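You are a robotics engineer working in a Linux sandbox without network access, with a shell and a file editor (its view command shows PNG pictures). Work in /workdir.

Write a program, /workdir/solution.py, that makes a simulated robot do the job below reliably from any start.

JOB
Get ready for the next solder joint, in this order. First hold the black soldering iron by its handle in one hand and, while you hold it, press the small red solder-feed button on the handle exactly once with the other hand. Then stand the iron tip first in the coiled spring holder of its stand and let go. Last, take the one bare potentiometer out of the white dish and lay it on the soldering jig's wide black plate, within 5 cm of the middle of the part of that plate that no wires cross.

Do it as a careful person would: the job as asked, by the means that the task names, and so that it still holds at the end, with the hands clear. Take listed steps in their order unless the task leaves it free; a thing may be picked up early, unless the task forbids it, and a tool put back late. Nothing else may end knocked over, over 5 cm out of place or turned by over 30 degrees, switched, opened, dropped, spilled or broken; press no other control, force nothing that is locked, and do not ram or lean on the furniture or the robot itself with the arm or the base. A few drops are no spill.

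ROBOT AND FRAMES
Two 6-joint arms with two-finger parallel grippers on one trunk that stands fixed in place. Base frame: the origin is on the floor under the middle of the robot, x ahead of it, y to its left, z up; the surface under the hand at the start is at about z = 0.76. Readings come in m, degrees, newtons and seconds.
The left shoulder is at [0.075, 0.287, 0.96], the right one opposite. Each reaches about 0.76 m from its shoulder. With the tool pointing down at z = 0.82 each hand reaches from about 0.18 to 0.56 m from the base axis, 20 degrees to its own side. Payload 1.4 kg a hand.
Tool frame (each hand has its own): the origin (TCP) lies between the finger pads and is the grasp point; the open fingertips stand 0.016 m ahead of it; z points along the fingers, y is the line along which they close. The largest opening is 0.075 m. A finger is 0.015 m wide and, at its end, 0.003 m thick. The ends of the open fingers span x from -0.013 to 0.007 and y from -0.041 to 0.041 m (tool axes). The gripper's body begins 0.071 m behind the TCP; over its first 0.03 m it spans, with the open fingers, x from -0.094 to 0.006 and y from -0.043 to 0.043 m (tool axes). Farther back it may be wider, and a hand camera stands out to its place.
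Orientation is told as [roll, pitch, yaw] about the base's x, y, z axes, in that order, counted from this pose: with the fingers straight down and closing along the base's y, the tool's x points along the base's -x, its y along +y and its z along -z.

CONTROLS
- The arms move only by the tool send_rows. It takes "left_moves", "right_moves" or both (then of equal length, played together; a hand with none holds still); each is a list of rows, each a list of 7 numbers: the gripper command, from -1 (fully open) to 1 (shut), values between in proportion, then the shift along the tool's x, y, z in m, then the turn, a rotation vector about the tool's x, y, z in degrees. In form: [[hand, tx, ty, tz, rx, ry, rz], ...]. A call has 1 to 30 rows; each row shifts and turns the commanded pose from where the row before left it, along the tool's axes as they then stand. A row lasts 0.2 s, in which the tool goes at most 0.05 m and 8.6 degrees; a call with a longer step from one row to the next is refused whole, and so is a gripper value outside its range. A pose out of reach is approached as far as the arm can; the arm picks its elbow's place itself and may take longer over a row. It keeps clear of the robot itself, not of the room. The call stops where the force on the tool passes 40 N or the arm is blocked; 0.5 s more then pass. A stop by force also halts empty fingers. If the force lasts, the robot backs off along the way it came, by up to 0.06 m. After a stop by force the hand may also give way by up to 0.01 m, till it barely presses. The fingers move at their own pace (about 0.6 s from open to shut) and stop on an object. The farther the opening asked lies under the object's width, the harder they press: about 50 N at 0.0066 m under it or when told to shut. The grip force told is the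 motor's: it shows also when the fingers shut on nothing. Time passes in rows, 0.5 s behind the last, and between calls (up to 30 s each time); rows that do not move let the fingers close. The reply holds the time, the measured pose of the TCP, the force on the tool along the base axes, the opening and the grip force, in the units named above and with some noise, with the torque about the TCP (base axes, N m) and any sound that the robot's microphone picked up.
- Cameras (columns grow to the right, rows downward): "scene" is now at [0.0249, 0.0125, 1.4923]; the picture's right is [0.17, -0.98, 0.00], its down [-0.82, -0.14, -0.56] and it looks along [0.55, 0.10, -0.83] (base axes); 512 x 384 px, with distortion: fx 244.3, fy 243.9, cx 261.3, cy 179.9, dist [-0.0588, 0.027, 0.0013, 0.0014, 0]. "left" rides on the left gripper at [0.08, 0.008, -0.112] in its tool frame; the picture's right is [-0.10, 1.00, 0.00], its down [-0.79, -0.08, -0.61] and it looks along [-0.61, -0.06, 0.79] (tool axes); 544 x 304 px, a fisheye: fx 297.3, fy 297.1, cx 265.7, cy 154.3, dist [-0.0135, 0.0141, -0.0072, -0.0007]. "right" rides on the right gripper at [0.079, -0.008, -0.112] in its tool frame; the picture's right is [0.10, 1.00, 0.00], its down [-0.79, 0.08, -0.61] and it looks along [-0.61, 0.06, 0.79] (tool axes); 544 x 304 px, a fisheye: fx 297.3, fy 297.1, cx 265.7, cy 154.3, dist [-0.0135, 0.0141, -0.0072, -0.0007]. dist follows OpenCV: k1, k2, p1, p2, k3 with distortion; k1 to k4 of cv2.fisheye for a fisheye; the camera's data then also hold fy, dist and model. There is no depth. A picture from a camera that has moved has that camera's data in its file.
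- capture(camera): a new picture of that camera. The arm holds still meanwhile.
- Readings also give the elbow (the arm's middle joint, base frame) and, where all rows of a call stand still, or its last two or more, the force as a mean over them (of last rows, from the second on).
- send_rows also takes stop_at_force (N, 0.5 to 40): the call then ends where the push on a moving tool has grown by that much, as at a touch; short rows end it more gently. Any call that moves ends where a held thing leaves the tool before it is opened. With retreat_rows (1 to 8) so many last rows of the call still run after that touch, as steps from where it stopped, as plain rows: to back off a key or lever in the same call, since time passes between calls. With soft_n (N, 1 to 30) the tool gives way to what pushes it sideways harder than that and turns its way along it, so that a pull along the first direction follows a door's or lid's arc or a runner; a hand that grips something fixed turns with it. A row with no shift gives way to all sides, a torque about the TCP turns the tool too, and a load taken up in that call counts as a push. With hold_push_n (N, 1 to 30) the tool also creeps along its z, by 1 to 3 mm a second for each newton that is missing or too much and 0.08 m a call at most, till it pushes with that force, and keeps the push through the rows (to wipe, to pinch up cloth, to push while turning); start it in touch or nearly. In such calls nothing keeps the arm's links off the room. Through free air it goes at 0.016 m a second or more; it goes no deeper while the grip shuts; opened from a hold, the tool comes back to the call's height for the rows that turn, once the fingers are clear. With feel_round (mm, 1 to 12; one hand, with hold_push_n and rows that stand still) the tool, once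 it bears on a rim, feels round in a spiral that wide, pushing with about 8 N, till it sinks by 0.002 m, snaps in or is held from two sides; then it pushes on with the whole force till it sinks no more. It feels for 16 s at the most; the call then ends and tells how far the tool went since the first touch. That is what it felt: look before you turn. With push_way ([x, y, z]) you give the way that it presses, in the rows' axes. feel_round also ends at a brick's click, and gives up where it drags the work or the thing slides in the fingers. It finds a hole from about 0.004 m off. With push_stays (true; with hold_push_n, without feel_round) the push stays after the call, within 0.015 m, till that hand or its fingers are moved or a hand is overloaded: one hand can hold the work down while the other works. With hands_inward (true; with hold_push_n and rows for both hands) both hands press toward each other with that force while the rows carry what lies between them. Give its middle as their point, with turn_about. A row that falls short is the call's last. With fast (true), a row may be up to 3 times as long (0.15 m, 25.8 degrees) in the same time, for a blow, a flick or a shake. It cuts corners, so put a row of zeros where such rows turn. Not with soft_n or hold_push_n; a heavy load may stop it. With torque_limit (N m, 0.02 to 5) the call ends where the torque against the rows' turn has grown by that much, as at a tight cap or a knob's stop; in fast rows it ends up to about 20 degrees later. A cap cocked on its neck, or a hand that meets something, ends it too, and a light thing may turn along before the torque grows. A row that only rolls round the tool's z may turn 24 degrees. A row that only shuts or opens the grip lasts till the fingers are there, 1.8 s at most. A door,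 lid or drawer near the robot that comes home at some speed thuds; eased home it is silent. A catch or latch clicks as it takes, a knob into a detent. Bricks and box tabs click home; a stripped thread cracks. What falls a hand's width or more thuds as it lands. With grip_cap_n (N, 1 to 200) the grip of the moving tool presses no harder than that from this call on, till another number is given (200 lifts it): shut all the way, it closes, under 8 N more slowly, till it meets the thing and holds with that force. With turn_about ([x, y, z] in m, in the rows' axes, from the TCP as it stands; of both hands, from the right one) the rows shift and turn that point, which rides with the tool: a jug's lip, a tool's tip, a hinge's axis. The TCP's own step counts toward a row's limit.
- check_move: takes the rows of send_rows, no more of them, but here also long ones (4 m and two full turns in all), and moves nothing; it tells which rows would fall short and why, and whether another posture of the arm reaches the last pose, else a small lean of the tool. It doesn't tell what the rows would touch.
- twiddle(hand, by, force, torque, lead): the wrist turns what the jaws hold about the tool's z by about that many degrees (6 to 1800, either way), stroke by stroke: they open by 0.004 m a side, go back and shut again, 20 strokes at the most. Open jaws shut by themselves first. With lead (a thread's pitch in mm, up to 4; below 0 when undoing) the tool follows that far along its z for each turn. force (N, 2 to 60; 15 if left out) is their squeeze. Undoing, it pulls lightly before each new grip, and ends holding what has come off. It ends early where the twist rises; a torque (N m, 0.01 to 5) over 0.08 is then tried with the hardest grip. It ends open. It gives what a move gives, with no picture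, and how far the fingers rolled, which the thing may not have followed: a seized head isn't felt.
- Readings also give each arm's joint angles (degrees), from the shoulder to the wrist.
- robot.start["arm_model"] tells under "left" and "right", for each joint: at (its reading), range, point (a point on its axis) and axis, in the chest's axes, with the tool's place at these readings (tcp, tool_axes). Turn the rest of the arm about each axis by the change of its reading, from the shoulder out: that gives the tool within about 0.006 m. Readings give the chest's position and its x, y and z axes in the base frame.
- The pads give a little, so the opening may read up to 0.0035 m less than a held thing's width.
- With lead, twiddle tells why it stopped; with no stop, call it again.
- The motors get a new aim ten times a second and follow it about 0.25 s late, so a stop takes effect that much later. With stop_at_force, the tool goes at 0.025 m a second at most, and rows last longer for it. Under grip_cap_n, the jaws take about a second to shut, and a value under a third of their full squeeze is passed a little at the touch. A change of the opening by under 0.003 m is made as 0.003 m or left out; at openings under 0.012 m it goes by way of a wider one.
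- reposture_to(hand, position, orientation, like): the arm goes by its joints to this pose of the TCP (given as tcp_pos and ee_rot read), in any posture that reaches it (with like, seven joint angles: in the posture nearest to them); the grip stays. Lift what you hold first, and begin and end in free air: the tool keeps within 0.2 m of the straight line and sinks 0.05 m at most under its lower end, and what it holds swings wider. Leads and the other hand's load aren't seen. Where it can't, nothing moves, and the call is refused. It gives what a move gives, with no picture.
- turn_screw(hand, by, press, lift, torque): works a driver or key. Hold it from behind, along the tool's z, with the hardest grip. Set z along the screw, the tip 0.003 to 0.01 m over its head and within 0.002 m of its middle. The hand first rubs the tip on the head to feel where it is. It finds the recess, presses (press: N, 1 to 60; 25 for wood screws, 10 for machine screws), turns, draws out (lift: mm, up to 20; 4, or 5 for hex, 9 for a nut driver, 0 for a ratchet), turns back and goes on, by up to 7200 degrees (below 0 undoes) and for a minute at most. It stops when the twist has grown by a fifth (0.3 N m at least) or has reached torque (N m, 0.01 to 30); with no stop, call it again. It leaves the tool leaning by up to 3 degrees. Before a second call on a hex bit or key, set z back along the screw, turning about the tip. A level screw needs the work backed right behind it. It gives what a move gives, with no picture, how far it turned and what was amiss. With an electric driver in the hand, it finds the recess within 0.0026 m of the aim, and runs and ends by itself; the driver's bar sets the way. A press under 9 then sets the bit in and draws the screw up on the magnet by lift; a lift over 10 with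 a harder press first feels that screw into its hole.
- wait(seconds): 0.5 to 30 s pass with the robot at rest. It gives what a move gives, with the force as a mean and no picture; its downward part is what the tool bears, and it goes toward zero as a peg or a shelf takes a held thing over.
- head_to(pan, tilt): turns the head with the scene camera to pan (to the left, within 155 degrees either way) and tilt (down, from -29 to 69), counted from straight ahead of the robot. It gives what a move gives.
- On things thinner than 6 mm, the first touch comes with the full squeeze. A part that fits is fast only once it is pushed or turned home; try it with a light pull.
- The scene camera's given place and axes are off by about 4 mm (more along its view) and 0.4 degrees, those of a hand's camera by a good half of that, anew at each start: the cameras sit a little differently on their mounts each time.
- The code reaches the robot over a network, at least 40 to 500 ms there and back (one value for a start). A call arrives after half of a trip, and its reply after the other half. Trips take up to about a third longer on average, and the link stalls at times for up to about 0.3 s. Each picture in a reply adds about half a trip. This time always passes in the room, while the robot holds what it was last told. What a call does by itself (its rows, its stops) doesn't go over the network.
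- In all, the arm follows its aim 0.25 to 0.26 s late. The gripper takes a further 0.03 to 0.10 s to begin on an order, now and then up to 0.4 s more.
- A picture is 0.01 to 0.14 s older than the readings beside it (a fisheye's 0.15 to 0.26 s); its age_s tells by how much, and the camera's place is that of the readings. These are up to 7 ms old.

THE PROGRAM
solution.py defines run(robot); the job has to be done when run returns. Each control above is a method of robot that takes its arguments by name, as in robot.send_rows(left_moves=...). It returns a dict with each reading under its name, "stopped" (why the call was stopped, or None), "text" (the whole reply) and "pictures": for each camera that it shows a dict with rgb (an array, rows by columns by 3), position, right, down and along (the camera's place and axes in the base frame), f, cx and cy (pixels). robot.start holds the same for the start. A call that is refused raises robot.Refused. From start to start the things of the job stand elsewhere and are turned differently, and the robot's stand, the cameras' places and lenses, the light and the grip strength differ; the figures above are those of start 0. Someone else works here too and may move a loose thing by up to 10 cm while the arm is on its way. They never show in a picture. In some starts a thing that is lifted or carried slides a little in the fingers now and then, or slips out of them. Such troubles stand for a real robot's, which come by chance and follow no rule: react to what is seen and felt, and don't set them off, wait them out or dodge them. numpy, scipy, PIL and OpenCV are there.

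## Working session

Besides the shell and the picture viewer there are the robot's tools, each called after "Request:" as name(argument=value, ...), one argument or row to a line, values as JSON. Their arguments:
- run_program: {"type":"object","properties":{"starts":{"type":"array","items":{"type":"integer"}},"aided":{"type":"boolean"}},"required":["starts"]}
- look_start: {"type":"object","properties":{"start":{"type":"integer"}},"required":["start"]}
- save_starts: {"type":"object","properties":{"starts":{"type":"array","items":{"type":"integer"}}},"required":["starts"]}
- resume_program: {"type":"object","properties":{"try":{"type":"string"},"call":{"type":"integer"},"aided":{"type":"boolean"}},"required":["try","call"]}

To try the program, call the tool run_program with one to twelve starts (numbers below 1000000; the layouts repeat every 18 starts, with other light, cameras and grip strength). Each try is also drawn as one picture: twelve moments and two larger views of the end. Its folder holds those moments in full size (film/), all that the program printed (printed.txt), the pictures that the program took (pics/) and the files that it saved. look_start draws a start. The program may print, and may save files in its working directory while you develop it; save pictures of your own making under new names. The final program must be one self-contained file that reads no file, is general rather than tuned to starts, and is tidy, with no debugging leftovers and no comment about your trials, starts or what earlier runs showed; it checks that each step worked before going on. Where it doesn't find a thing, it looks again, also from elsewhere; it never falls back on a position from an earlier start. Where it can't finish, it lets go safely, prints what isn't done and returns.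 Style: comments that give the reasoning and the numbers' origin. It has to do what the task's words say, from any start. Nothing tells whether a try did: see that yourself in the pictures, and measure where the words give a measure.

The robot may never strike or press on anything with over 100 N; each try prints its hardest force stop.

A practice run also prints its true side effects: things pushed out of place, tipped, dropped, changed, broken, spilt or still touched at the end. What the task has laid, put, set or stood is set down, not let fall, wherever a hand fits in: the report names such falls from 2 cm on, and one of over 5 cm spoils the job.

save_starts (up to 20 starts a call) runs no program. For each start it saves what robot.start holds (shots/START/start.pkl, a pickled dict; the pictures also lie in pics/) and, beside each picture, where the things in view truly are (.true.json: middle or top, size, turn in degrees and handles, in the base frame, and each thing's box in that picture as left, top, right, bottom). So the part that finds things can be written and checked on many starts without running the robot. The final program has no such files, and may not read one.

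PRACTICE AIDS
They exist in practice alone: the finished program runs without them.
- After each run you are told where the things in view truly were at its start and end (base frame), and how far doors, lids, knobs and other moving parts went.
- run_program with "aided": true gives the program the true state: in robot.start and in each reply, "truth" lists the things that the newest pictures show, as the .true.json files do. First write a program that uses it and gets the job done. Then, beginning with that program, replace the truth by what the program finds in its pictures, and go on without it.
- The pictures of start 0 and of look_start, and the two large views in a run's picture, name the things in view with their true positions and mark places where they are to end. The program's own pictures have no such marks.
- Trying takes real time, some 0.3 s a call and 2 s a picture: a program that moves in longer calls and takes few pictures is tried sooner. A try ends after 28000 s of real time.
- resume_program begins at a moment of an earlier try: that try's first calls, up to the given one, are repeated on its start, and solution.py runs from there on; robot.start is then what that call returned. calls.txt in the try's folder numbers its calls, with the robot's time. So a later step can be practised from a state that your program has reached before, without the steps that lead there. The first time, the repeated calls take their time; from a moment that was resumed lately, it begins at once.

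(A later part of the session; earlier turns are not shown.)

Request:
run_program(
  starts=[36,39,41,44,57,60,64,66,67,70,75,76],
  aided=true,
)

```text
start 36: the program ran to its end; ended at 384 s after 300 calls; force stops 0; side effects: none; picture: runs/039_start36/film.png
truly, at the start (base frame, m): soldering iron middle [0.353, -0.209, 0.771], turned 106.0 degrees; solder feed button middle [0.356, -0.208, 0.782], slid to -0.0 (shut 0.0, open 0.002); spring holder top [0.564, -0.116, 0.777], turned -90.0 degrees; jig-held potentiometer middle [0.52, 0.286, 0.773], turned -90.0 degrees; black jig plate top [0.38, 0.095, 0.779], turned -95.0 degrees; jig-held potentiometer middle [0.345, 0.048, 0.772], turned -95.0 degrees; jig-held potentiometer middle [0.361, 0.046, 0.772], turned -95.0 degrees; short paper sheet middle [0.387, -0.158, 0.76], its own corners [[0.311, -0.076, 0.76], [0.297, -0.216, 0.761], [0.461, -0.234, 0.76], [0.479, -0.106, 0.76]], 100% lying open; potentiometer shaft middle [0.344, 0.036, 0.77], turned to 150.0 degrees (shut 0.0, open 300.0); jig-held potentiometer middle [0.376, 0.045, 0.772], turned -95.0 degrees; potentiometer shaft middle [0.36, 0.034, 0.77], turned to 150.0 degrees (shut 0.0, open 300.0); lead plug middle [0.377, 0.156, 0.763], turned to -0.1 degrees (shut 0.0, open 100.0); potentiometer shaft middle [0.375, 0.033, 0.77], turned to 150.0 degrees (shut 0.0, open 300.0); jig-held potentiometer middle [0.392, 0.044, 0.772], turned -95.0 degrees; potentiometer shaft middle [0.391, 0.031, 0.77], turned to 150.0 degrees (shut 0.0, open 300.0); jig-held potentiometer middle [0.407, 0.042, 0.772], turned -95.0 degrees
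truly, at the end (base frame, m): soldering iron middle [0.578, -0.11, 0.887], turned -162.0 degrees; solder feed button middle [0.566, -0.111, 0.889], slid to -0.0 (shut 0.0, open 0.002); spring holder top [0.564, -0.116, 0.777], turned -90.0 degrees; jig-held potentiometer middle [0.407, 0.096, 0.787], turned -93.0 degrees; black jig plate top [0.382, 0.095, 0.779], turned -95.0 degrees; lead dish middle [0.405, 0.64, 0.773], turned -90.0 degrees; cream card sheet middle [0.454, 0.362, 0.76], its own corners [[0.314, 0.552, 0.76], [0.31, 0.182, 0.76], [0.593, 0.172, 0.761], [0.597, 0.542, 0.76]], 100% lying open; red wire end middle [0.364, 0.26, 0.762], turned to -0.0 degrees (shut 0.0, open 40.0); yellow wire end middle [0.367, 0.26, 0.762], turned to 0.0 degrees (shut 0.0, open 40.0); wire lead middle [0.366, 0.255, 0.762], turned 95.0 degrees; wire lead middle [0.438, 0.278, 0.765], turned -71.0 degrees; wire lead middle [0.44, 0.275, 0.762], turned -73.0 degrees; red wire end middle [0.441, 0.274, 0.766], turned to -0.0 degrees (shut 0.0, open 40.0); yellow wire end middle [0.44, 0.273, 0.764], turned to -0.1 degrees (shut 0.0, open 40.0); lead wire middle [0.37, 0.22, 0.762], turned to 0.0 degrees (shut 0.0, open 100.0); solder feed tube middle [0.535, -0.354, 0.811]
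truly, parts that move: solder feed button slides from 0 (shut) to 2 (open) mm: -0 at the start, -0 to 2 on the way, -0 at the end; potentiometer shaft turns from 0 (shut) to 300 (open) degrees: 150 at the start, 150 to 150 on the way, 150 at the end; potentiometer shaft turns from 0 (shut) to 300 (open) degrees: 150 at the start, 150 to 150 on the way, 150 at the end; lead plug turns from 0 (shut) to 100 (open) degrees: -0.1 at the start, -0.5 to -0 on the way, -0.4 at the end; potentiometer shaft turns from 0 (shut) to 300 (open) degrees: 150 at the start, 150 to 150 on the way, 150 at the end; potentiometer shaft turns from 0 (shut) to 300 (open) degrees: 150 at the start, 150 to 150 on the way, 150 at the end; lead plug turns from 0 (shut) to 100 (open) degrees: -0 at the start, -0 to -0 on the way, -0 at the end; lead plug turns from 0 (shut) to 100 (open) degrees: 0 at the start, 0 to 0 on the way, 0 at the end
Not done: one press of the feed button. Of 9 clicks heard, 9 came under the left hand.

start 39: the program ran to its end; ended at 328 s after 286 calls; force stops 0; side effects: none; picture: runs/039_start39/film.png
truly, at the start (base frame, m): soldering iron middle [0.343, -0.269, 0.771], turned 112.0 degrees; solder feed button middle [0.347, -0.268, 0.782], slid to -0.0 (shut 0.0, open 0.002); spring holder top [0.564, -0.166, 0.777], turned -90.0 degrees; jig-held potentiometer middle [0.52, 0.236, 0.773], turned -90.0 degrees; black jig plate top [0.38, 0.045, 0.779], turned -95.0 degrees; jig-held potentiometer middle [0.345, -0.002, 0.772], turned -95.0 degrees; potentiometer shaft middle [0.344, -0.014, 0.77], turned to 150.0 degrees (shut 0.0, open 300.0); jig-held potentiometer middle [0.361, -0.004, 0.772], turned -95.0 degrees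; potentiometer shaft middle [0.36, -0.016, 0.77], turned to 150.0 degrees (shut 0.0, open 300.0); lead plug middle [0.377, 0.106, 0.763], turned to -0.1 degrees (shut 0.0, open 100.0); jig-held potentiometer middle [0.376, -0.005, 0.772], turned -95.0 degrees; jig-held potentiometer middle [0.392, -0.006, 0.772], turned -95.0 degrees; jig-held potentiometer middle [0.407, -0.008, 0.772], turned -95.0 degrees; soldering jig middle [0.419, -0.004, 0.77], turned -95.0 degrees; short paper sheet middle [0.387, -0.208, 0.76], its own corners [[0.311, -0.126, 0.76], [0.297, -0.266, 0.761], [0.461, -0.284, 0.76], [0.479, -0.156, 0.76]], 100% lying open; wire lead middle [0.366, 0.205, 0.762], turned 95.0 degrees
truly, at the end (base frame, m): soldering iron middle [0.579, -0.163, 0.887], turned -176.0 degrees; solder feed button middle [0.567, -0.161, 0.889], slid to -0.0 (shut 0.0, open 0.002); spring holder top [0.564, -0.166, 0.777], turned -90.0 degrees; jig-held potentiometer middle [0.394, 0.042, 0.787], turned -110.0 degrees; black jig plate top [0.384, 0.046, 0.779], turned -96.0 degrees; lead dish middle [0.405, 0.59, 0.773], turned -90.0 degrees; kitchen scale tare button middle [0.349, 0.72, 0.779], slid to -0.0 (shut 0.0, open 0.002); solder feed tube middle [0.532, -0.414, 0.809]; cream card sheet middle [0.454, 0.312, 0.76], its own corners [[0.314, 0.502, 0.76], [0.31, 0.132, 0.76], [0.593, 0.122, 0.761], [0.597, 0.492, 0.76]], 100% lying open; iron cable middle [0.54, -0.33, 0.837]; red wire end middle [0.364, 0.21, 0.762], turned to -0.0 degrees (shut 0.0, open 40.0); short paper sheet middle [0.387, -0.208, 0.76], its own corners [[0.311, -0.126, 0.76], [0.297, -0.266, 0.76], [0.461, -0.284, 0.76], [0.48, -0.156, 0.76]], 100% lying open; yellow wire end middle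 [0.367, 0.21, 0.762], turned to 0.0 degrees (shut 0.0, open 40.0); wire lead middle [0.366, 0.205, 0.762], turned 95.0 degrees; wire lead middle [0.438, 0.228, 0.765], turned -71.0 degrees; packing tape roll middle [0.513, -0.274, 0.797], turned -90.0 degrees
truly, parts that move: solder feed button slides from 0 (shut) to 2 (open) mm: -0 at the start, -0 to 2 on the way, -0 at the end; potentiometer shaft turns from 0 (shut) to 300 (open) degrees: 150 at the start, 150 to 150 on the way, 150 at the end; potentiometer shaft turns from 0 (shut) to 300 (open) degrees: 150 at the start, 150 to 150 on the way, 150 at the end; lead plug turns from 0 (shut) to 100 (open) degrees: -0.1 at the start, -0.4 to -0 on the way, -0.4 at the end; lead plug turns from 0 (shut) to 100 (open) degrees: -0 at the start, -0 to -0 on the way, -0 at the end; lead plug turns from 0 (shut) to 100 (open) degrees: -0 at the start, -0 to -0 on the way, -0 at the end; lead wire turns from 0 (shut) to 100 (open) degrees: 0 at the start, 0 to 0 on the way, 0 at the end; lead plug turns from 0 (shut) to 100 (open) degrees: -0 at the start, -0 to -0 on the way, -0 at the end
Not done: one press of the feed button. Of 9 clicks heard, 9 came under the left hand.

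start 41: the program ran to its end; ended at 357 s after 305 calls; force stops 0; side effects: none; picture: runs/039_start41/film.png
truly, at the start (base frame, m): soldering iron middle [0.443, -0.255, 0.771], turned 105.0 degrees; spring holder top [0.664, -0.166, 0.777], turned -90.0 degrees; jig-held potentiometer middle [0.62, 0.236, 0.773], turned -90.0 degrees; black jig plate top [0.48, 0.045, 0.779], turned -95.0 degrees; jig-held potentiometer middle [0.445, -0.002, 0.772], turned -95.0 degrees; jig-held potentiometer middle [0.461, -0.004, 0.772], turned -95.0 degrees; jig-held potentiometer middle [0.476, -0.005, 0.772], turned -95.0 degrees; jig-held potentiometer middle [0.492, -0.006, 0.772], turned -95.0 degrees; jig-held potentiometer middle [0.508, -0.008, 0.772], turned -95.0 degrees; soldering jig middle [0.519, -0.004, 0.77], turned -95.0 degrees; jig-held potentiometer middle [0.523, -0.009, 0.772], turned -95.0 degrees; jig-held potentiometer middle [0.539, -0.01, 0.772], turned -95.0 degrees; lead plug middle [0.557, 0.113, 0.777], turned to 0.0 degrees (shut 0.0, open 100.0); lead wire middle [0.555, 0.022, 0.78], turned to -0.7 degrees (shut 0.0, open 100.0); iron cable middle [0.529, -0.608, 0.764]; solder feed tube middle [0.517, -0.641, 0.764]
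truly, at the end (base frame, m): soldering iron middle [0.677, -0.158, 0.886], turned -148.0 degrees; solder feed button middle [0.665, -0.159, 0.889], slid to -0.0 (shut 0.0, open 0.002); spring holder top [0.664, -0.166, 0.777], turned -90.0 degrees; jig-held potentiometer middle [0.498, 0.055, 0.787], turned -64.0 degrees; black jig plate top [0.481, 0.045, 0.779], turned -95.0 degrees; lead dish middle [0.505, 0.59, 0.773], turned -90.0 degrees; red wire end middle [0.464, 0.21, 0.762], turned to -0.0 degrees (shut 0.0, open 40.0); yellow wire end middle [0.467, 0.21, 0.762], turned to 0.0 degrees (shut 0.0, open 40.0); cream card sheet middle [0.554, 0.312, 0.76], its own corners [[0.414, 0.502, 0.76], [0.41, 0.132, 0.76], [0.693, 0.122, 0.761], [0.697, 0.492, 0.76]], 100% lying open; wire lead middle [0.466, 0.205, 0.762], turned 95.0 degrees; wire lead middle [0.538, 0.228, 0.765], turned -71.0 degrees; lead wire middle [0.47, 0.17, 0.762], turned to 0.0 degrees (shut 0.0, open 100.0); short paper sheet middle [0.487, -0.208, 0.76], its own corners [[0.41, -0.126, 0.76], [0.397, -0.267, 0.76], [0.561, -0.284, 0.76], [0.579, -0.156, 0.76]], 100% lying open; wire lead middle [0.54, 0.225, 0.762], turned -73.0 degrees
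truly, parts that move: lead plug turns from 0 (shut) to 100 (open) degrees: 0 at the start, -0.4 to 0 on the way, -0.4 at the end; lead wire turns from 0 (shut) to 100 (open) degrees: -0.7 at the start, -0.7 to 0 on the way, 0 at the end; lead plug turns from 0 (shut) to 100 (open) degrees: -0 at the start, -0 to -0 on the way, -0 at the end; lead plug turns from 0 (shut) to 100 (open) degrees: -0 at the start, -0 to -0 on the way, -0 at the end; lead plug turns from 0 (shut) to 100 (open) degrees: -0 at the start, -0 to -0 on the way, -0 at the end; lead plug turns from 0 (shut) to 100 (open) degrees: -0 at the start, -0 to -0 on the way, -0 at the end; lead plug turns from 0 (shut) to 100 (open) degrees: 0 at the start, 0 to 0 on the way, 0 at the end; lead plug turns from 0 (shut) to 100 (open) degrees: -0 at the start, -0 to -0 on the way, -0 at the end
Not done: one press of the feed button. Of 6 clicks heard, 6 came under the left hand.

start 44: the program ran to its end; ended at 377 s after 266 calls; force stops 0; side effects: none; picture: runs/039_start44/film.png
truly, at the start (base frame, m): soldering iron middle [0.365, -0.299, 0.771], turned 96.0 degrees; solder feed button middle [0.369, -0.298, 0.782], slid to -0.0 (shut 0.0, open 0.002); spring holder top [0.564, -0.216, 0.777], turned -90.0 degrees; jig-held potentiometer middle [0.52, 0.186, 0.773], turned -90.0 degrees; black jig plate top [0.38, -0.005, 0.779], turned -95.0 degrees; short paper sheet middle [0.387, -0.258, 0.76], its own corners [[0.311, -0.176, 0.76], [0.297, -0.316, 0.76], [0.461, -0.334, 0.76], [0.479, -0.206, 0.76]], 100% lying open; pen cap middle [0.457, -0.252, 0.763], turned 94.0 degrees; packing tape roll middle [0.513, -0.324, 0.797], turned -90.0 degrees; jig-held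 potentiometer middle [0.345, -0.052, 0.772], turned -95.0 degrees; potentiometer shaft middle [0.344, -0.065, 0.77], turned to 150.0 degrees (shut 0.0, open 300.0); jig-held potentiometer middle [0.361, -0.054, 0.772], turned -95.0 degrees; lead plug middle [0.377, 0.056, 0.763], turned to -0.2 degrees (shut 0.0, open 100.0); potentiometer shaft middle [0.36, -0.066, 0.77], turned to 150.0 degrees (shut 0.0, open 300.0); jig-held potentiometer middle [0.376, -0.055, 0.772], turned -95.0 degrees; potentiometer shaft middle [0.375, -0.067, 0.77], turned to 150.0 degrees (shut 0.0, open 300.0); jig-held potentiometer middle [0.392, -0.056, 0.772], turned -95.0 degrees
truly, at the end (base frame, m): soldering iron middle [0.579, -0.21, 0.886], turned -155.0 degrees; solder feed button middle [0.567, -0.208, 0.888], slid to -0.0 (shut 0.0, open 0.002); spring holder top [0.564, -0.216, 0.777], turned -90.0 degrees; jig-held potentiometer middle [0.38, -0.01, 0.787], turned -88.0 degrees; black jig plate top [0.379, -0.005, 0.779], turned -95.0 degrees; lead dish middle [0.405, 0.54, 0.773], turned -90.0 degrees; iron cable middle [0.533, -0.382, 0.851]; solder feed tube middle [0.532, -0.438, 0.812]; short paper sheet middle [0.387, -0.258, 0.76], its own corners [[0.31, -0.176, 0.76], [0.297, -0.316, 0.76], [0.461, -0.334, 0.76], [0.479, -0.206, 0.76]], 100% lying open; packing tape roll middle [0.513, -0.324, 0.797], turned -90.0 degrees; kitchen scale middle [0.435, 0.725, 0.769], turned -90.0 degrees; cream card sheet middle [0.454, 0.262, 0.76], its own corners [[0.314, 0.452, 0.76], [0.31, 0.082, 0.76], [0.593, 0.072, 0.761], [0.597, 0.442, 0.76]], 100% lying open; pen cap middle [0.457, -0.251, 0.763], turned 95.0 degrees; heat dial middle [0.57, -0.566, 0.795], turned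 to 162.0 degrees (shut 0.0, open 270.0); circuit board middle [0.517, -0.314, 0.761], turned -97.0 degrees; spare solder spool middle [0.57, -0.495, 0.775], turned -90.0 degrees
truly, parts that move: solder feed button slides from 0 (shut) to 2 (open) mm: -0 at the start, -0 to 2 on the way, -0 at the end; potentiometer shaft turns from 0 (shut) to 300 (open) degrees: 150 at the start, 150 to 150 on the way, 150 at the end; lead plug turns from 0 (shut) to 100 (open) degrees: -0.2 at the start, -0.4 to -0.2 on the way, -0.4 at the end; potentiometer shaft turns from 0 (shut) to 300 (open) degrees: 150 at the start, 150 to 150 on the way, 150 at the end; potentiometer shaft turns from 0 (shut) to 300 (open) degrees: 150 at the start, 150 to 150 on the way, 150 at the end; lead plug turns from 0 (shut) to 100 (open) degrees: -0 at the start, -0 to -0 on the way, -0 at the end; lead plug turns from 0 (shut) to 100 (open) degrees: -0 at the start, -0 to -0 on the way, -0 at the end; lead plug turns from 0 (shut) to 100 (open) degrees: -0 at the start, -0 to -0 on the way, -0 at the end
Not done: one press of the feed button. Of 6 clicks heard, 6 came under the left hand.

start 57: the program ran to its end; ended at 339 s after 301 calls; force stops 0; side effects: none; picture: runs/039_start57/film.png
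truly, at the start (base frame, m): soldering iron middle [0.343, -0.269, 0.771], turned 112.0 degrees; solder feed button middle [0.347, -0.268, 0.782], slid to -0.0 (shut 0.0, open 0.002); spring holder top [0.564, -0.166, 0.777], turned -90.0 degrees; jig-held potentiometer middle [0.52, 0.236, 0.773], turned -90.0 degrees; black jig plate top [0.38, 0.045, 0.779], turned -95.0 degrees; lead plug middle [0.377, 0.106, 0.763], turned to -0.1 degrees (shut 0.0, open 100.0); jig-held potentiometer middle [0.345, -0.002, 0.772], turned -95.0 degrees; jig-held potentiometer middle [0.361, -0.004, 0.772], turned -95.0 degrees; lead wire middle [0.452, 0.079, 0.78], turned to -0.0 degrees (shut 0.0, open 100.0); jig-held potentiometer middle [0.376, -0.005, 0.772], turned -95.0 degrees; potentiometer shaft middle [0.344, -0.014, 0.77], turned to 150.0 degrees (shut 0.0, open 300.0); wire lead middle [0.366, 0.205, 0.762], turned 95.0 degrees; potentiometer shaft middle [0.36, -0.016, 0.77], turned to 150.0 degrees (shut 0.0, open 300.0); lead plug middle [0.457, 0.114, 0.777], turned to 0.0 degrees (shut 0.0, open 100.0); jig-held potentiometer middle [0.392, -0.006, 0.772], turned -95.0 degrees; soldering jig middle [0.419, -0.004, 0.77], turned -95.0 degrees
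truly, at the end (base frame, m): soldering iron middle [0.579, -0.162, 0.887], turned -168.0 degrees; solder feed button middle [0.567, -0.16, 0.889], slid to -0.0 (shut 0.0, open 0.002); spring holder top [0.564, -0.166, 0.777], turned -90.0 degrees; jig-held potentiometer middle [0.396, 0.054, 0.787], turned -97.0 degrees; black jig plate top [0.383, 0.046, 0.779], turned -96.0 degrees; lead dish middle [0.405, 0.59, 0.773], turned -90.0 degrees; solder feed tube middle [0.536, -0.406, 0.809]; cream card sheet middle [0.454, 0.312, 0.76], its own corners [[0.314, 0.502, 0.76], [0.31, 0.132, 0.76], [0.593, 0.122, 0.761], [0.597, 0.492, 0.76]], 100% lying open; iron cable middle [0.544, -0.329, 0.838]; red wire end middle [0.364, 0.21, 0.762], turned to -0.0 degrees (shut 0.0, open 40.0); yellow wire end middle [0.367, 0.21, 0.762], turned to 0.0 degrees (shut 0.0, open 40.0); short paper sheet middle [0.387, -0.208, 0.76], its own corners [[0.311, -0.126, 0.76], [0.297, -0.266, 0.76], [0.461, -0.284, 0.76], [0.479, -0.156, 0.76]], 100% lying open; wire lead middle [0.366, 0.205, 0.762], turned 95.0 degrees; packing tape roll middle [0.513, -0.274, 0.797], turned -90.0 degrees; wire lead middle [0.434, 0.225, 0.762], turned -73.0 degrees; wire lead middle [0.44, 0.227, 0.762], turned -74.0 degrees
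truly, parts that move: solder feed button slides from 0 (shut) to 2 (open) mm: -0 at the start, -0 to 2 on the way, -0 at the end; lead plug turns from 0 (shut) to 100 (open) degrees: -0.1 at the start, -0.1 to -0.1 on the way, -0.1 at the end; lead wire turns from 0 (shut) to 100 (open) degrees: -0 at the start, -0 to -0 on the way, 0 at the end; potentiometer shaft turns from 0 (shut) to 300 (open) degrees: 150 at the start, 150 to 150 on the way, 150 at the end; potentiometer shaft turns from 0 (shut) to 300 (open) degrees: 150 at the start, 150 to 150 on the way, 150 at the end; lead plug turns from 0 (shut) to 100 (open) degrees: 0 at the start, 0 to 0 on the way, 0 at the end; lead plug turns from 0 (shut) to 100 (open) degrees: -0 at the start, -0 to -0 on the way, -0 at the end; lead plug turns from 0 (shut) to 100 (open) degrees: -0 at the start, -0 to -0 on the way, -0 at the end
Not done: one press of the feed button. Of 6 clicks heard, 6 came under the left hand.

start 60: the program ran to its end; ended at 471 s after 299 calls; force stops 0; side effects: none; picture: runs/039_start60/film.png
truly, at the start (base frame, m): soldering iron middle [0.297, -0.317, 0.771], turned 70.0 degrees; solder feed button middle [0.3, -0.318, 0.782], slid to -0.0 (shut 0.0, open 0.002); spring holder top [0.514, -0.216, 0.777], turned -90.0 degrees; jig-held potentiometer middle [0.47, 0.186, 0.773], turned -90.0 degrees; black jig plate top [0.33, -0.005, 0.779], turned -95.0 degrees; lead plug middle [0.327, 0.056, 0.763], turned to -0.1 degrees (shut 0.0, open 100.0); jig-held potentiometer middle [0.295, -0.052, 0.772], turned -95.0 degrees; jig-held potentiometer middle [0.311, -0.053, 0.772], turned -95.0 degrees; lead wire middle [0.32, 0.12, 0.762],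 turned to 0.0 degrees (shut 0.0, open 100.0); jig-held potentiometer middle [0.326, -0.055, 0.772], turned -95.0 degrees; lead wire middle [0.402, 0.029, 0.78], turned to -0.0 degrees (shut 0.0, open 100.0); potentiometer shaft middle [0.294, -0.064, 0.77], turned to 150.0 degrees (shut 0.0, open 300.0); potentiometer shaft middle [0.31, -0.066, 0.77], turned to 150.0 degrees (shut 0.0, open 300.0); jig-held potentiometer middle [0.342, -0.056, 0.772], turned -95.0 degrees; soldering jig middle [0.369, -0.054, 0.77], turned -95.0 degrees; lead plug middle [0.407, 0.064, 0.777], turned to 0.0 degrees (shut 0.0, open 100.0)
truly, at the end (base frame, m): soldering iron middle [0.53, -0.215, 0.886], turned -176.0 degrees; solder feed button middle [0.519, -0.21, 0.889], slid to -0.0 (shut 0.0, open 0.002); spring holder top [0.514, -0.216, 0.777], turned -90.0 degrees; jig-held potentiometer middle [0.349, 0.01, 0.787], turned -92.0 degrees; black jig plate top [0.331, -0.004, 0.779], turned -95.0 degrees; lead dish middle [0.355, 0.54, 0.773], turned -90.0 degrees; iron cable middle [0.476, -0.394, 0.85]; solder feed tube middle [0.489, -0.44, 0.807]; short paper sheet middle [0.337, -0.258, 0.76], its own corners [[0.261, -0.176, 0.76], [0.247, -0.316, 0.76], [0.411, -0.334, 0.76], [0.429, -0.206, 0.76]], 100% lying open; packing tape roll middle [0.463, -0.323, 0.797], turned -90.0 degrees; cream card sheet middle [0.404, 0.262, 0.76], its own corners [[0.264, 0.452, 0.76], [0.26, 0.082, 0.76], [0.543, 0.072, 0.761], [0.547, 0.442, 0.76]], 100% lying open; heat dial middle [0.52, -0.566, 0.795], turned to 162.0 degrees (shut 0.0, open 270.0); spare solder spool middle [0.52, -0.495, 0.775], turned -90.0 degrees; pen cap middle [0.407, -0.251, 0.763], turned 94.0 degrees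; circuit board middle [0.467, -0.314, 0.761], turned -97.0 degrees; kitchen scale middle [0.385, 0.725, 0.769], turned -90.0 degrees
truly, parts that move: solder feed button slides from 0 (shut) to 2 (open) mm: -0 at the start, -0 to 2 on the way, -0 at the end; lead plug turns from 0 (shut) to 100 (open) degrees: -0.1 at the start, -0.1 to -0.1 on the way, -0.1 at the end; lead wire turns from 0 (shut) to 100 (open) degrees: 0 at the start, 0 to 0 on the way, 0 at the end; lead wire turns from 0 (shut) to 100 (open) degrees: -0 at the start, -0 to -0 on the way, -0 at the end; potentiometer shaft turns from 0 (shut) to 300 (open) degrees: 150 at the start, 150 to 150 on the way, 150 at the end; potentiometer shaft turns from 0 (shut) to 300 (open) degrees: 150 at the start, 150 to 150 on the way, 150 at the end; lead plug turns from 0 (shut) to 100 (open) degrees: 0 at the start, 0 to 0 on the way, 0 at the end; lead plug turns from 0 (shut) to 100 (open) degrees: -0 at the start, -0 to -0 on the way, -0 at the end
While pressing the iron's button and standing it in its coil: the right hand was stopped: stopped in row 6 (right hand): the held thing left the tool; the commanded pose is now the measured one.
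Not done: one press of the feed button. Of 9 clicks heard, 9 came under the left hand.

start 64: the program ran to its end; ended at 325 s after 273 calls; force stops 0; side effects: none; picture: runs/039_start64/film.png
truly, at the start (base frame, m): soldering iron middle [0.301, -0.248, 0.771], turned 76.0 degrees; solder feed button middle [0.305, -0.248, 0.782], slid to -0.0 (shut 0.0, open 0.002); spring holder top [0.514, -0.166, 0.777], turned -90.0 degrees; jig-held potentiometer middle [0.47, 0.236, 0.773], turned -90.0 degrees; black jig plate top [0.33, 0.045, 0.779], turned -95.0 degrees; jig-held potentiometer middle [0.295, -0.002, 0.772], turned -95.0 degrees; jig-held potentiometer middle [0.311, -0.004, 0.772], turned -95.0 degrees; potentiometer shaft middle [0.294, -0.014, 0.77], turned to 150.0 degrees (shut 0.0, open 300.0); potentiometer shaft middle [0.31, -0.016, 0.77], turned to 150.0 degrees (shut 0.0, open 300.0); jig-held potentiometer middle [0.326, -0.005, 0.772], turned -95.0 degrees; short paper sheet middle [0.337, -0.208, 0.76], its own corners [[0.261, -0.126, 0.76], [0.247, -0.266, 0.761], [0.411, -0.284, 0.76], [0.429, -0.156, 0.76]], 100% lying open; potentiometer shaft middle [0.325, -0.017, 0.77], turned to 150.0 degrees (shut 0.0, open 300.0); jig-held potentiometer middle [0.342, -0.006, 0.772], turned -95.0 degrees; packing tape roll middle [0.463, -0.274, 0.797], turned -90.0 degrees; potentiometer shaft middle [0.341, -0.019, 0.77], turned to 150.0 degrees (shut 0.0, open 300.0); jig-held potentiometer middle [0.357, -0.008, 0.772], turned -95.0 degrees
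truly, at the end (base frame, m): soldering iron middle [0.53, -0.167, 0.886], turned 177.0 degrees; solder feed button middle [0.519, -0.161, 0.889], slid to -0.0 (shut 0.0, open 0.002); spring holder top [0.514, -0.166, 0.777], turned -90.0 degrees; jig-held potentiometer middle [0.346, 0.034, 0.787], turned -81.0 degrees; black jig plate top [0.329, 0.045, 0.779], turned -95.0 degrees; lead dish middle [0.355, 0.59, 0.773], turned -90.0 degrees; iron cable middle [0.474, -0.348, 0.85]; solder feed tube middle [0.485, -0.4, 0.808]; cream card sheet middle [0.404, 0.312, 0.76], its own corners [[0.264, 0.502, 0.76], [0.26, 0.132, 0.76], [0.543, 0.122, 0.761], [0.547, 0.492, 0.76]], 100% lying open; heat dial middle [0.52, -0.516, 0.795], turned to 162.0 degrees (shut 0.0, open 270.0); packing tape roll middle [0.463, -0.274, 0.797], turned -90.0 degrees; spare solder spool middle [0.52, -0.445, 0.775], turned -90.0 degrees; feed dial middle [0.52, -0.565, 0.795], turned to 90.0 degrees (shut 0.0, open 270.0); station power switch middle [0.527, -0.616, 0.835], turned to -13.0 degrees (shut -13.0, open 13.0); short paper sheet middle [0.337, -0.208, 0.76], its own corners [[0.26, -0.126, 0.76], [0.247, -0.267, 0.76], [0.411, -0.284, 0.76], [0.429, -0.156, 0.76]], 100% lying open; red wire end middle [0.314, 0.21, 0.762], turned to -0.0 degrees (shut 0.0, open 40.0)
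truly, parts that move: solder feed button slides from 0 (shut) to 2 (open) mm: -0 at the start, -0 to 2 on the way, -0 at the end; potentiometer shaft turns from 0 (shut) to 300 (open) degrees: 150 at the start, 150 to 150 on the way, 150 at the end; potentiometer shaft turns from 0 (shut) to 300 (open) degrees: 150 at the start, 150 to 150 on the way, 150 at the end; potentiometer shaft turns from 0 (shut) to 300 (open) degrees: 150 at the start, 150 to 150 on the way, 150 at the end; potentiometer shaft turns from 0 (shut) to 300 (open) degrees: 150 at the start, 150 to 150 on the way, 150 at the end; lead plug turns from 0 (shut) to 100 (open) degrees: -0 at the start, -0 to -0 on the way, -0 at the end; lead plug turns from 0 (shut) to 100 (open) degrees: -0 at the start, -0 to -0 on the way, -0 at the end; lead wire turns from 0 (shut) to 100 (open) degrees: -0 at the start, -0 to -0 on the way, -0 at the end
Not done: one press of the feed button. Of 6 clicks heard, 6 came under the left hand.

start 66: the program ran to its end; ended at 554 s after 353 calls; force stops 3, the hardest at 40 N; side effects: pot was pushed out of place; pot was pushed out of place; picture: runs/039_start66/film.png
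truly, at the start (base frame, m): soldering iron middle [0.267, -0.197, 0.771], turned 87.0 degrees; solder feed button middle [0.271, -0.197, 0.782], slid to -0.0 (shut 0.0, open 0.002); spring holder top [0.514, -0.116, 0.777], turned -90.0 degrees; jig-held potentiometer middle [0.47, 0.286, 0.773], turned -90.0 degrees; black jig plate top [0.33, 0.095, 0.779], turned -95.0 degrees; jig-held potentiometer middle [0.311, 0.046, 0.772], turned -95.0 degrees; jig-held potentiometer middle [0.326, 0.045, 0.772], turned -95.0 degrees; jig-held potentiometer middle [0.295, 0.048, 0.772], turned -95.0 degrees; jig-held potentiometer middle [0.342, 0.044, 0.772], turned -95.0 degrees; jig-held potentiometer middle [0.357, 0.042, 0.772], turned -95.0 degrees; soldering jig middle [0.369, 0.046, 0.77], turned -95.0 degrees; potentiometer shaft middle [0.31, 0.034, 0.77], turned to 150.0 degrees (shut 0.0, open 300.0); lead wire middle [0.405, 0.072, 0.78], turned to -0.7 degrees (shut 0.0, open 100.0); potentiometer shaft middle [0.325, 0.033, 0.77], turned to 150.0 degrees (shut 0.0, open 300.0); potentiometer shaft middle [0.294, 0.036, 0.77], turned to 150.0 degrees (shut 0.0, open 300.0); potentiometer shaft middle [0.341, 0.031, 0.77], turned to 150.0 degrees (shut 0.0, open 300.0)
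truly, at the end (base frame, m): soldering iron middle [0.525, -0.117, 0.886], turned -168.0 degrees; solder feed button middle [0.514, -0.112, 0.889], slid to -0.0 (shut 0.0, open 0.002); spring holder top [0.509, -0.119, 0.777], turned -90.0 degrees; jig-held potentiometer middle [0.339, 0.096, 0.787], turned -78.0 degrees; black jig plate top [0.339, 0.102, 0.779], turned -97.0 degrees; lead plug middle [0.291, 0.622, 0.766], turned to -0.0 degrees (shut 0.0, open 100.0); lead plug middle [0.291, 0.64, 0.766], turned to -0.0 degrees (shut 0.0, open 100.0); lead plug middle [0.291, 0.657, 0.766], turned to -0.0 degrees (shut 0.0, open 100.0); cream card sheet middle [0.404, 0.362, 0.76], its own corners [[0.264, 0.552, 0.76], [0.26, 0.182, 0.76], [0.543, 0.172, 0.761], [0.547, 0.542, 0.76]], 100% lying open; lead dish middle [0.355, 0.64, 0.773], turned -90.0 degrees; lead plug middle [0.291, 0.672, 0.766], turned to -0.0 degrees (shut 0.0, open 100.0); red wire end middle [0.312, 0.262, 0.762], turned to -0.0 degrees (shut 0.0, open 40.0); yellow wire end middle [0.315, 0.262, 0.762], turned to 0.0 degrees (shut 0.0, open 40.0); wire lead middle [0.388, 0.278, 0.765], turned -71.0 degrees; wire lead middle [0.314, 0.257, 0.762], turned 97.0 degrees; wire lead middle [0.39, 0.275, 0.762], turned -73.0 degrees
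truly, parts that move: solder feed button slides from 0 (shut) to 2 (open) mm: -0 at the start, -0 to 2 on the way, -0 at the end; potentiometer shaft turns from 0 (shut) to 300 (open) degrees: 150 at the start, 150 to 150 on the way, 150 at the end; lead wire turns from 0 (shut) to 100 (open) degrees: -0.7 at the start, -0.7 to 0 on the way, 0 at the end; potentiometer shaft turns from 0 (shut) to 300 (open) degrees: 150 at the start, 150 to 150 on the way, 150 at the end; potentiometer shaft turns from 0 (shut) to 300 (open) degrees: 150 at the start, 150 to 150 on the way, 150 at the end; potentiometer shaft turns from 0 (shut) to 300 (open) degrees: 150 at the start, 150 to 150 on the way, 150 at the end; lead plug turns from 0 (shut) to 100 (open) degrees: 0 at the start, 0 to 0 on the way, 0 at the end; lead plug turns from 0 (shut) to 100 (open) degrees: -0 at the start, -0 to -0 on the way, -0 at the end
While laying the potentiometer on the jig's plate: the left hand was stopped: stopped in row 1 (left hand): the force on the tool passed its limit at 40 N (the readings are from after the stop); the commanded pose is now the measured one.
While laying the potentiometer on the jig's plate: the left hand was stopped: stopped in row 8 (left hand): the force on the tool passed its limit at 40 N (the readings are from after the stop); the commanded pose is now the measured one.
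While laying the potentiometer on the jig's plate: the head doesn't see the jig's plate.
While laying the potentiometer on the jig's plate: the head doesn't see the jig's plate.
While laying the potentiometer on the jig's plate: the head doesn't see the jig's plate.
While laying the potentiometer on the jig's plate: the head doesn't see the jig's plate.
While laying the potentiometer on the jig's plate: the head doesn't see the jig's plate.
Not done: laying the potentiometer on the jig's plate, since the head doesn't see the jig's plate.
Not done: one press of the feed button. Of 7 clicks heard, 7 came under the left hand.

start 67: the program ran to its end; ended at 341 s after 303 calls; force stops 0; side effects: none; picture: runs/039_start67/film.png
truly, at the start (base frame, m): soldering iron middle [0.228, -0.249, 0.771], turned 96.0 degrees; solder feed button middle [0.232, -0.248, 0.782], slid to -0.0 (shut 0.0, open 0.002); spring holder top [0.464, -0.166, 0.777], turned -90.0 degrees; jig-held potentiometer middle [0.42, 0.236, 0.773], turned -90.0 degrees; black jig plate top [0.28, 0.045, 0.779], turned -95.0 degrees; jig-held potentiometer middle [0.261, -0.004, 0.772], turned -95.0 degrees; jig-held potentiometer middle [0.245, -0.002, 0.772], turned -95.0 degrees; jig-held potentiometer middle [0.276, -0.005, 0.772], turned -95.0 degrees; jig-held potentiometer middle [0.292, -0.006, 0.772], turned -95.0 degrees; potentiometer shaft middle [0.26, -0.016, 0.77], turned to 150.0 degrees (shut 0.0, open 300.0); potentiometer shaft middle [0.244, -0.014, 0.77], turned to 150.0 degrees (shut 0.0, open 300.0); potentiometer shaft middle [0.275, -0.017, 0.77], turned to 150.0 degrees (shut 0.0, open 300.0); soldering jig middle [0.319, -0.004, 0.77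], turned -95.0 degrees; jig-held potentiometer middle [0.308, -0.008, 0.772], turned -95.0 degrees; lead wire middle [0.352, 0.079, 0.78], turned to -0.0 degrees (shut 0.0, open 100.0); potentiometer shaft middle [0.291, -0.019, 0.77], turned to 150.0 degrees (shut 0.0, open 300.0)
truly, at the end (base frame, m): soldering iron middle [0.48, -0.167, 0.886], turned 174.0 degrees; solder feed button middle [0.47, -0.161, 0.889], slid to -0.0 (shut 0.0, open 0.002); spring holder top [0.464, -0.166, 0.777], turned -90.0 degrees; jig-held potentiometer middle [0.275, 0.045, 0.787], turned -86.0 degrees; black jig plate top [0.279, 0.045, 0.779], turned -94.0 degrees; lead dish middle [0.305, 0.59, 0.773], turned -90.0 degrees; iron cable middle [0.433, -0.343, 0.853]; solder feed tube middle [0.435, -0.396, 0.807]; heat dial middle [0.47, -0.516, 0.795], turned to 162.0 degrees (shut 0.0, open 270.0); cream card sheet middle [0.354, 0.312, 0.76], its own corners [[0.214, 0.502, 0.76], [0.21, 0.132, 0.76], [0.493, 0.122, 0.761], [0.497, 0.492, 0.76]], 100% lying open; kitchen scale tare button middle [0.249, 0.72, 0.779], slid to -0.0 (shut 0.0, open 0.002); spare solder spool middle [0.47, -0.445, 0.775], turned -90.0 degrees; feed dial middle [0.47, -0.565, 0.795], turned to 90.0 degrees (shut 0.0, open 270.0); station power switch middle [0.477, -0.616, 0.835], turned to -13.0 degrees (shut -13.0, open 13.0); packing tape roll middle [0.413, -0.274, 0.797], turned -90.0 degrees; feeder spool middle [0.565, -0.56, 0.903], turned to 0.0 degrees (shut 0.0, open 360.0)
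truly, parts that move: solder feed button slides from 0 (shut) to 2 (open) mm: -0 at the start, -0 to 2 on the way, -0 at the end; potentiometer shaft turns from 0 (shut) to 300 (open) degrees: 150 at the start, 150 to 150 on the way, 150 at the end; potentiometer shaft turns from 0 (shut) to 300 (open) degrees: 150 at the start, 150 to 150 on the way, 150 at the end; potentiometer shaft turns from 0 (shut) to 300 (open) degrees: 150 at the start, 150 to 150 on the way, 150 at the end; lead wire turns from 0 (shut) to 100 (open) degrees: -0 at the start, -0.2 to -0 on the way, 0 at the end; potentiometer shaft turns from 0 (shut) to 300 (open) degrees: 150 at the start, 150 to 150 on the way, 150 at the end; lead wire turns from 0 (shut) to 100 (open) degrees: 0 at the start, 0 to 0 on the way, 0 at the end; lead wire turns from 0 (shut) to 100 (open) degrees: -0 at the start, -0 to -0 on the way, -0 at the end
Not done: one press of the feed button. Of 6 clicks heard, 6 came under the left hand.

start 70: the program ran to its end; ended at 347 s after 282 calls; force stops 0; side effects: none; picture: runs/039_start70/film.png
truly, at the start (base frame, m): soldering iron middle [0.398, -0.2, 0.771], turned 111.0 degrees; solder feed button middle [0.402, -0.198, 0.782], slid to -0.0 (shut 0.0, open 0.002); spring holder top [0.614, -0.116, 0.777], turned -90.0 degrees; jig-held potentiometer middle [0.57, 0.286, 0.773], turned -90.0 degrees; black jig plate top [0.43, 0.095, 0.779], turned -95.0 degrees; short paper sheet middle [0.437, -0.158, 0.76], its own corners [[0.361, -0.076, 0.76], [0.347, -0.216, 0.761], [0.511, -0.234, 0.76], [0.529, -0.106, 0.76]], 100% lying open; jig-held potentiometer middle [0.395, 0.048, 0.772], turned -95.0 degrees; jig-held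 potentiometer middle [0.411, 0.046, 0.772], turned -95.0 degrees; jig-held potentiometer middle [0.426, 0.045, 0.772], turned -95.0 degrees; pen cap middle [0.507, -0.152, 0.763], turned 95.0 degrees; jig-held potentiometer middle [0.442, 0.044, 0.772], turned -95.0 degrees; lower paper sheet middle [0.478, -0.045, 0.76], its own corners [[0.376, 0.062, 0.76], [0.355, -0.128, 0.761], [0.58, -0.154, 0.76], [0.6, 0.039, 0.76]], 100% lying open; jig-held potentiometer middle [0.457, 0.042, 0.772], turned -95.0 degrees; soldering jig middle [0.469, 0.046, 0.77], turned -95.0 degrees; jig-held potentiometer middle [0.473, 0.041, 0.772], turned -95.0 degrees; packing tape roll middle [0.563, -0.224, 0.797], turned -90.0 degrees
truly, at the end (base frame, m): soldering iron middle [0.635, -0.125, 0.887], turned -155.0 degrees; solder feed button middle [0.623, -0.122, 0.889], slid to -0.0 (shut 0.0, open 0.002); spring holder top [0.619, -0.132, 0.778], turned -91.0 degrees; jig-held potentiometer middle [0.448, 0.102, 0.787], turned -88.0 degrees; black jig plate top [0.43, 0.095, 0.779], turned -95.0 degrees; lead dish middle [0.455, 0.64, 0.773], turned -90.0 degrees; red wire end middle [0.414, 0.26, 0.762], turned to -0.0 degrees (shut 0.0, open 40.0); yellow wire end middle [0.417, 0.26, 0.762], turned to 0.0 degrees (shut 0.0, open 40.0); cream card sheet middle [0.504, 0.362, 0.76], its own corners [[0.364, 0.552, 0.76], [0.36, 0.182, 0.76], [0.643, 0.172, 0.761], [0.647, 0.542, 0.76]], 100% lying open; wire lead middle [0.416, 0.255, 0.762], turned 95.0 degrees; wire lead middle [0.488, 0.278, 0.765], turned -71.0 degrees; lead wire middle [0.42, 0.22, 0.762], turned to 0.0 degrees (shut 0.0, open 100.0); wire lead middle [0.49, 0.275, 0.762], turned -73.0 degrees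; red wire end middle [0.491, 0.274, 0.766], turned to -0.0 degrees (shut 0.0, open 40.0); yellow wire end middle [0.49, 0.273, 0.764], turned to -0.1 degrees (shut 0.0, open 40.0); wire lead middle [0.499, 0.271, 0.762], turned -65.0 degrees
truly, parts that move: solder feed button slides from 0 (shut) to 2 (open) mm: -0 at the start, -0 to 2 on the way, -0 at the end; lead plug turns from 0 (shut) to 100 (open) degrees: -0 at the start, -0 to -0 on the way, -0 at the end; lead plug turns from 0 (shut) to 100 (open) degrees: -0 at the start, -0 to -0 on the way, -0 at the end; lead plug turns from 0 (shut) to 100 (open) degrees: 0 at the start, 0 to 0 on the way, 0 at the end; lead plug turns from 0 (shut) to 100 (open) degrees: -0 at the start, -0 to -0 on the way, -0 at the end; lead wire turns from 0 (shut) to 100 (open) degrees: -0 at the start, -0 to -0 on the way, -0 at the end; lead plug turns from 0 (shut) to 100 (open) degrees: -0 at the start, -0 to -0 on the way, -0 at the end; lead plug turns from 0 (shut) to 100 (open) degrees: -0 at the start, -0 to -0 on the way, -0 at the end
Not done: one press of the feed button. Of 6 clicks heard, 6 came under the left hand.

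start 75: the program ran to its end; ended at 356 s after 284 calls; force stops 2, the hardest at 40 N; side effects: pot on the floor; pot on the floor; wired pot was pushed out of place; pot was pushed out of place; wired pot was pushed out of place; wired pot was pushed out of place; picture: runs/039_start75/film.png
truly, at the start (base frame, m): soldering iron middle [0.343, -0.269, 0.771], turned 112.0 degrees; solder feed button middle [0.347, -0.268, 0.782], slid to -0.0 (shut 0.0, open 0.002); spring holder top [0.564, -0.166, 0.777], turned -90.0 degrees; jig-held potentiometer middle [0.52, 0.236, 0.773], turned -90.0 degrees; black jig plate top [0.38, 0.045, 0.779], turned -95.0 degrees; short paper sheet middle [0.387, -0.208, 0.76], its own corners [[0.311, -0.126, 0.76], [0.297, -0.266, 0.761], [0.461, -0.284, 0.76], [0.479, -0.156, 0.76]], 100% lying open; jig-held potentiometer middle [0.345, -0.002, 0.772], turned -95.0 degrees; potentiometer shaft middle [0.344, -0.014, 0.77], turned to 150.0 degrees (shut 0.0, open 300.0); jig-held potentiometer middle [0.361, -0.004, 0.772], turned -95.0 degrees; potentiometer shaft middle [0.36, -0.016, 0.77], turned to 150.0 degrees (shut 0.0, open 300.0); jig-held potentiometer middle [0.376, -0.005, 0.772], turned -95.0 degrees; lead plug middle [0.377, 0.106, 0.763], turned to -0.1 degrees (shut 0.0, open 100.0); potentiometer shaft middle [0.375, -0.017, 0.77], turned to 150.0 degrees (shut 0.0, open 300.0); jig-held potentiometer middle [0.392, -0.006, 0.772], turned -95.0 degrees; pen cap middle [0.457, -0.202, 0.763], turned 94.0 degrees; potentiometer shaft middle [0.391, -0.019, 0.77], turned to 150.0 degrees (shut 0.0, open 300.0)
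truly, at the end (base frame, m): soldering iron middle [0.569, -0.165, 0.887], turned -166.0 degrees; solder feed button middle [0.557, -0.165, 0.889], slid to -0.0 (shut 0.0, open 0.002); spring holder top [0.555, -0.17, 0.777], turned -88.0 degrees; jig-held potentiometer middle [0.475, 0.054, 0.787], turned -89.0 degrees; black jig plate top [0.382, 0.058, 0.779], turned -90.0 degrees; jig-held potentiometer middle [0.36, -0.349, 0.768], turned -91.0 degrees; lead dish middle [0.405, 0.59, 0.773], turned -90.0 degrees; lead plug middle [0.376, -0.244, 0.765], turned to 0.9 degrees (shut 0.0, open 100.0); kitchen scale tare button middle [0.349, 0.72, 0.779], slid to -0.0 (shut 0.0, open 0.002); cream card sheet middle [0.454, 0.312, 0.76], its own corners [[0.314, 0.502, 0.76], [0.31, 0.132, 0.76], [0.593, 0.122, 0.761], [0.597, 0.492, 0.76]], 100% lying open; solder feed tube middle [0.537, -0.407, 0.809]; red wire end middle [0.362, 0.219, 0.762], turned to -0.0 degrees (shut 0.0, open 40.0); lead wire middle [0.411, -0.236, 0.765], turned to 14.1 degrees (shut 0.0, open 100.0); yellow wire end middle [0.365, 0.22, 0.762], turned to 0.0 degrees (shut 0.0, open 40.0); iron cable middle [0.542, -0.331, 0.837]; wire lead middle [0.365, 0.214, 0.762], turned 98.0 degrees
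truly, parts that move: solder feed button slides from 0 (shut) to 2 (open) mm: -0 at the start, -0 to 2 on the way, -0 at the end; potentiometer shaft turns from 0 (shut) to 300 (open) degrees: 150 at the start, 150 to 150 on the way, 150 at the end; potentiometer shaft turns from 0 (shut) to 300 (open) degrees: 150 at the start, 150 to 150 on the way, 150 at the end; lead plug turns from 0 (shut) to 100 (open) degrees: -0.1 at the start, -2.2 to 0.9 on the way, 0.9 at the end; potentiometer shaft turns from 0 (shut) to 300 (open) degrees: 150 at the start, 150 to 150 on the way, 150 at the end; potentiometer shaft turns from 0 (shut) to 300 (open) degrees: 150 at the start, 150 to 150 on the way, 150 at the end; lead plug turns from 0 (shut) to 100 (open) degrees: -0 at the start, -0 to -0 on the way, -0 at the end; lead plug turns from 0 (shut) to 100 (open) degrees: -0 at the start, -0 to -0 on the way, -0 at the end
While laying the potentiometer on the jig's plate: the left hand was stopped: stopped in row 3 (left hand): the force on the tool passed its limit at 40 N (the readings are from after the stop); the commanded pose is now the measured one.
While laying the potentiometer on the jig's plate: that place is out of reach.
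Not done: one press of the feed button. Of 10 clicks heard, 10 came under the left hand.

start 76: the program ran to its end; ended at 391 s after 348 calls; force stops 0; side effects: none; picture: runs/039_start76/film.png
truly, at the start (base frame, m): soldering iron middle [0.421, -0.235, 0.771], turned 110.0 degrees; solder feed button middle [0.424, -0.233, 0.782], slid to -0.0 (shut 0.0, open 0.002); spring holder top [0.614, -0.166, 0.777], turned -90.0 degrees; jig-held potentiometer middle [0.57, 0.236, 0.773], turned -90.0 degrees; black jig plate top [0.43, 0.045, 0.779], turned -95.0 degrees; short paper sheet middle [0.437, -0.208, 0.76], its own corners [[0.361, -0.126, 0.76], [0.347, -0.266, 0.76], [0.511, -0.284, 0.76], [0.529, -0.156, 0.76]], 100% lying open; pen cap middle [0.507, -0.202, 0.763], turned 95.0 degrees; jig-held potentiometer middle [0.395, -0.002, 0.772], turned -95.0 degrees; potentiometer shaft middle [0.394, -0.014, 0.77], turned to 150.0 degrees (shut 0.0, open 300.0); jig-held potentiometer middle [0.411, -0.004, 0.772], turned -95.0 degrees; lower paper sheet middle [0.478, -0.095, 0.76], its own corners [[0.376, 0.012, 0.76], [0.355, -0.178, 0.761], [0.58, -0.204, 0.76], [0.6, -0.011, 0.76]], 100% lying open; potentiometer shaft middle [0.41, -0.016, 0.77], turned to 150.0 degrees (shut 0.0, open 300.0); jig-held potentiometer middle [0.426, -0.005, 0.772], turned -95.0 degrees; lead plug middle [0.427, 0.106, 0.763], turned to -0.1 degrees (shut 0.0, open 100.0); packing tape roll middle [0.563, -0.274, 0.797], turned -90.0 degrees; jig-held potentiometer middle [0.442, -0.006, 0.772], turned -95.0 degrees
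truly, at the end (base frame, m): soldering iron middle [0.629, -0.163, 0.887], turned -173.0 degrees; solder feed button middle [0.617, -0.161, 0.889], slid to -0.0 (shut 0.0, open 0.002); spring holder top [0.614, -0.166, 0.777], turned -90.0 degrees; jig-held potentiometer middle [0.44, 0.024, 0.787], turned -87.0 degrees; black jig plate top [0.432, 0.044, 0.779], turned -94.0 degrees; lead dish middle [0.455, 0.59, 0.773], turned -90.0 degrees; iron cable middle [0.566, -0.344, 0.848]; cream card sheet middle [0.504, 0.312, 0.76], its own corners [[0.364, 0.502, 0.76], [0.36, 0.132, 0.76], [0.643, 0.122, 0.761], [0.647, 0.492, 0.76]], 100% lying open; solder feed tube middle [0.58, -0.394, 0.809]; red wire end middle [0.414, 0.21, 0.762], turned to -0.0 degrees (shut 0.0, open 40.0); yellow wire end middle [0.417, 0.21, 0.762], turned to 0.0 degrees (shut 0.0, open 40.0); short paper sheet middle [0.437, -0.208, 0.76], its own corners [[0.361, -0.125, 0.76], [0.347, -0.266, 0.76], [0.511, -0.285, 0.76], [0.53, -0.157, 0.76]], 100% lying open; wire lead middle [0.416, 0.205, 0.762], turned 95.0 degrees; heat dial middle [0.62, -0.516, 0.795], turned to 162.0 degrees (shut 0.0, open 270.0); kitchen scale middle [0.485, 0.775, 0.769], turned -90.0 degrees; packing tape roll middle [0.565, -0.273, 0.797], turned -90.0 degrees
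truly, parts that move: solder feed button slides from 0 (shut) to 2 (open) mm: -0 at the start, -0 to 2 on the way, -0 at the end; potentiometer shaft turns from 0 (shut) to 300 (open) degrees: 150 at the start, 150 to 150 on the way, 150 at the end; potentiometer shaft turns from 0 (shut) to 300 (open) degrees: 150 at the start, 150 to 150 on the way, 150 at the end; lead plug turns from 0 (shut) to 100 (open) degrees: -0.1 at the start, -0.1 to -0 on the way, -0 at the end; lead plug turns from 0 (shut) to 100 (open) degrees: -0 at the start, -0 to -0 on the way, -0 at the end; lead plug turns from 0 (shut) to 100 (open) degrees: -0 at the start, -0 to -0 on the way, -0 at the end; lead plug turns from 0 (shut) to 100 (open) degrees: -0 at the start, -0 to -0 on the way, -0 at the end; lead wire turns from 0 (shut) to 100 (open) degrees: 0 at the start, 0 to 0 on the way, 0 at the end
While pressing the iron's button and standing it in its coil: the right hand was stopped: stopped in row 1 (right hand): the held thing left the tool; the commanded pose is now the measured one.
While pressing the iron's button and standing it in its coil: the right hand was stopped: stopped in row 1 (right hand): the held thing left the tool; the commanded pose is now the measured one.
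Not done: one press of the feed button. Of 6 clicks heard, 6 came under the left hand.
```

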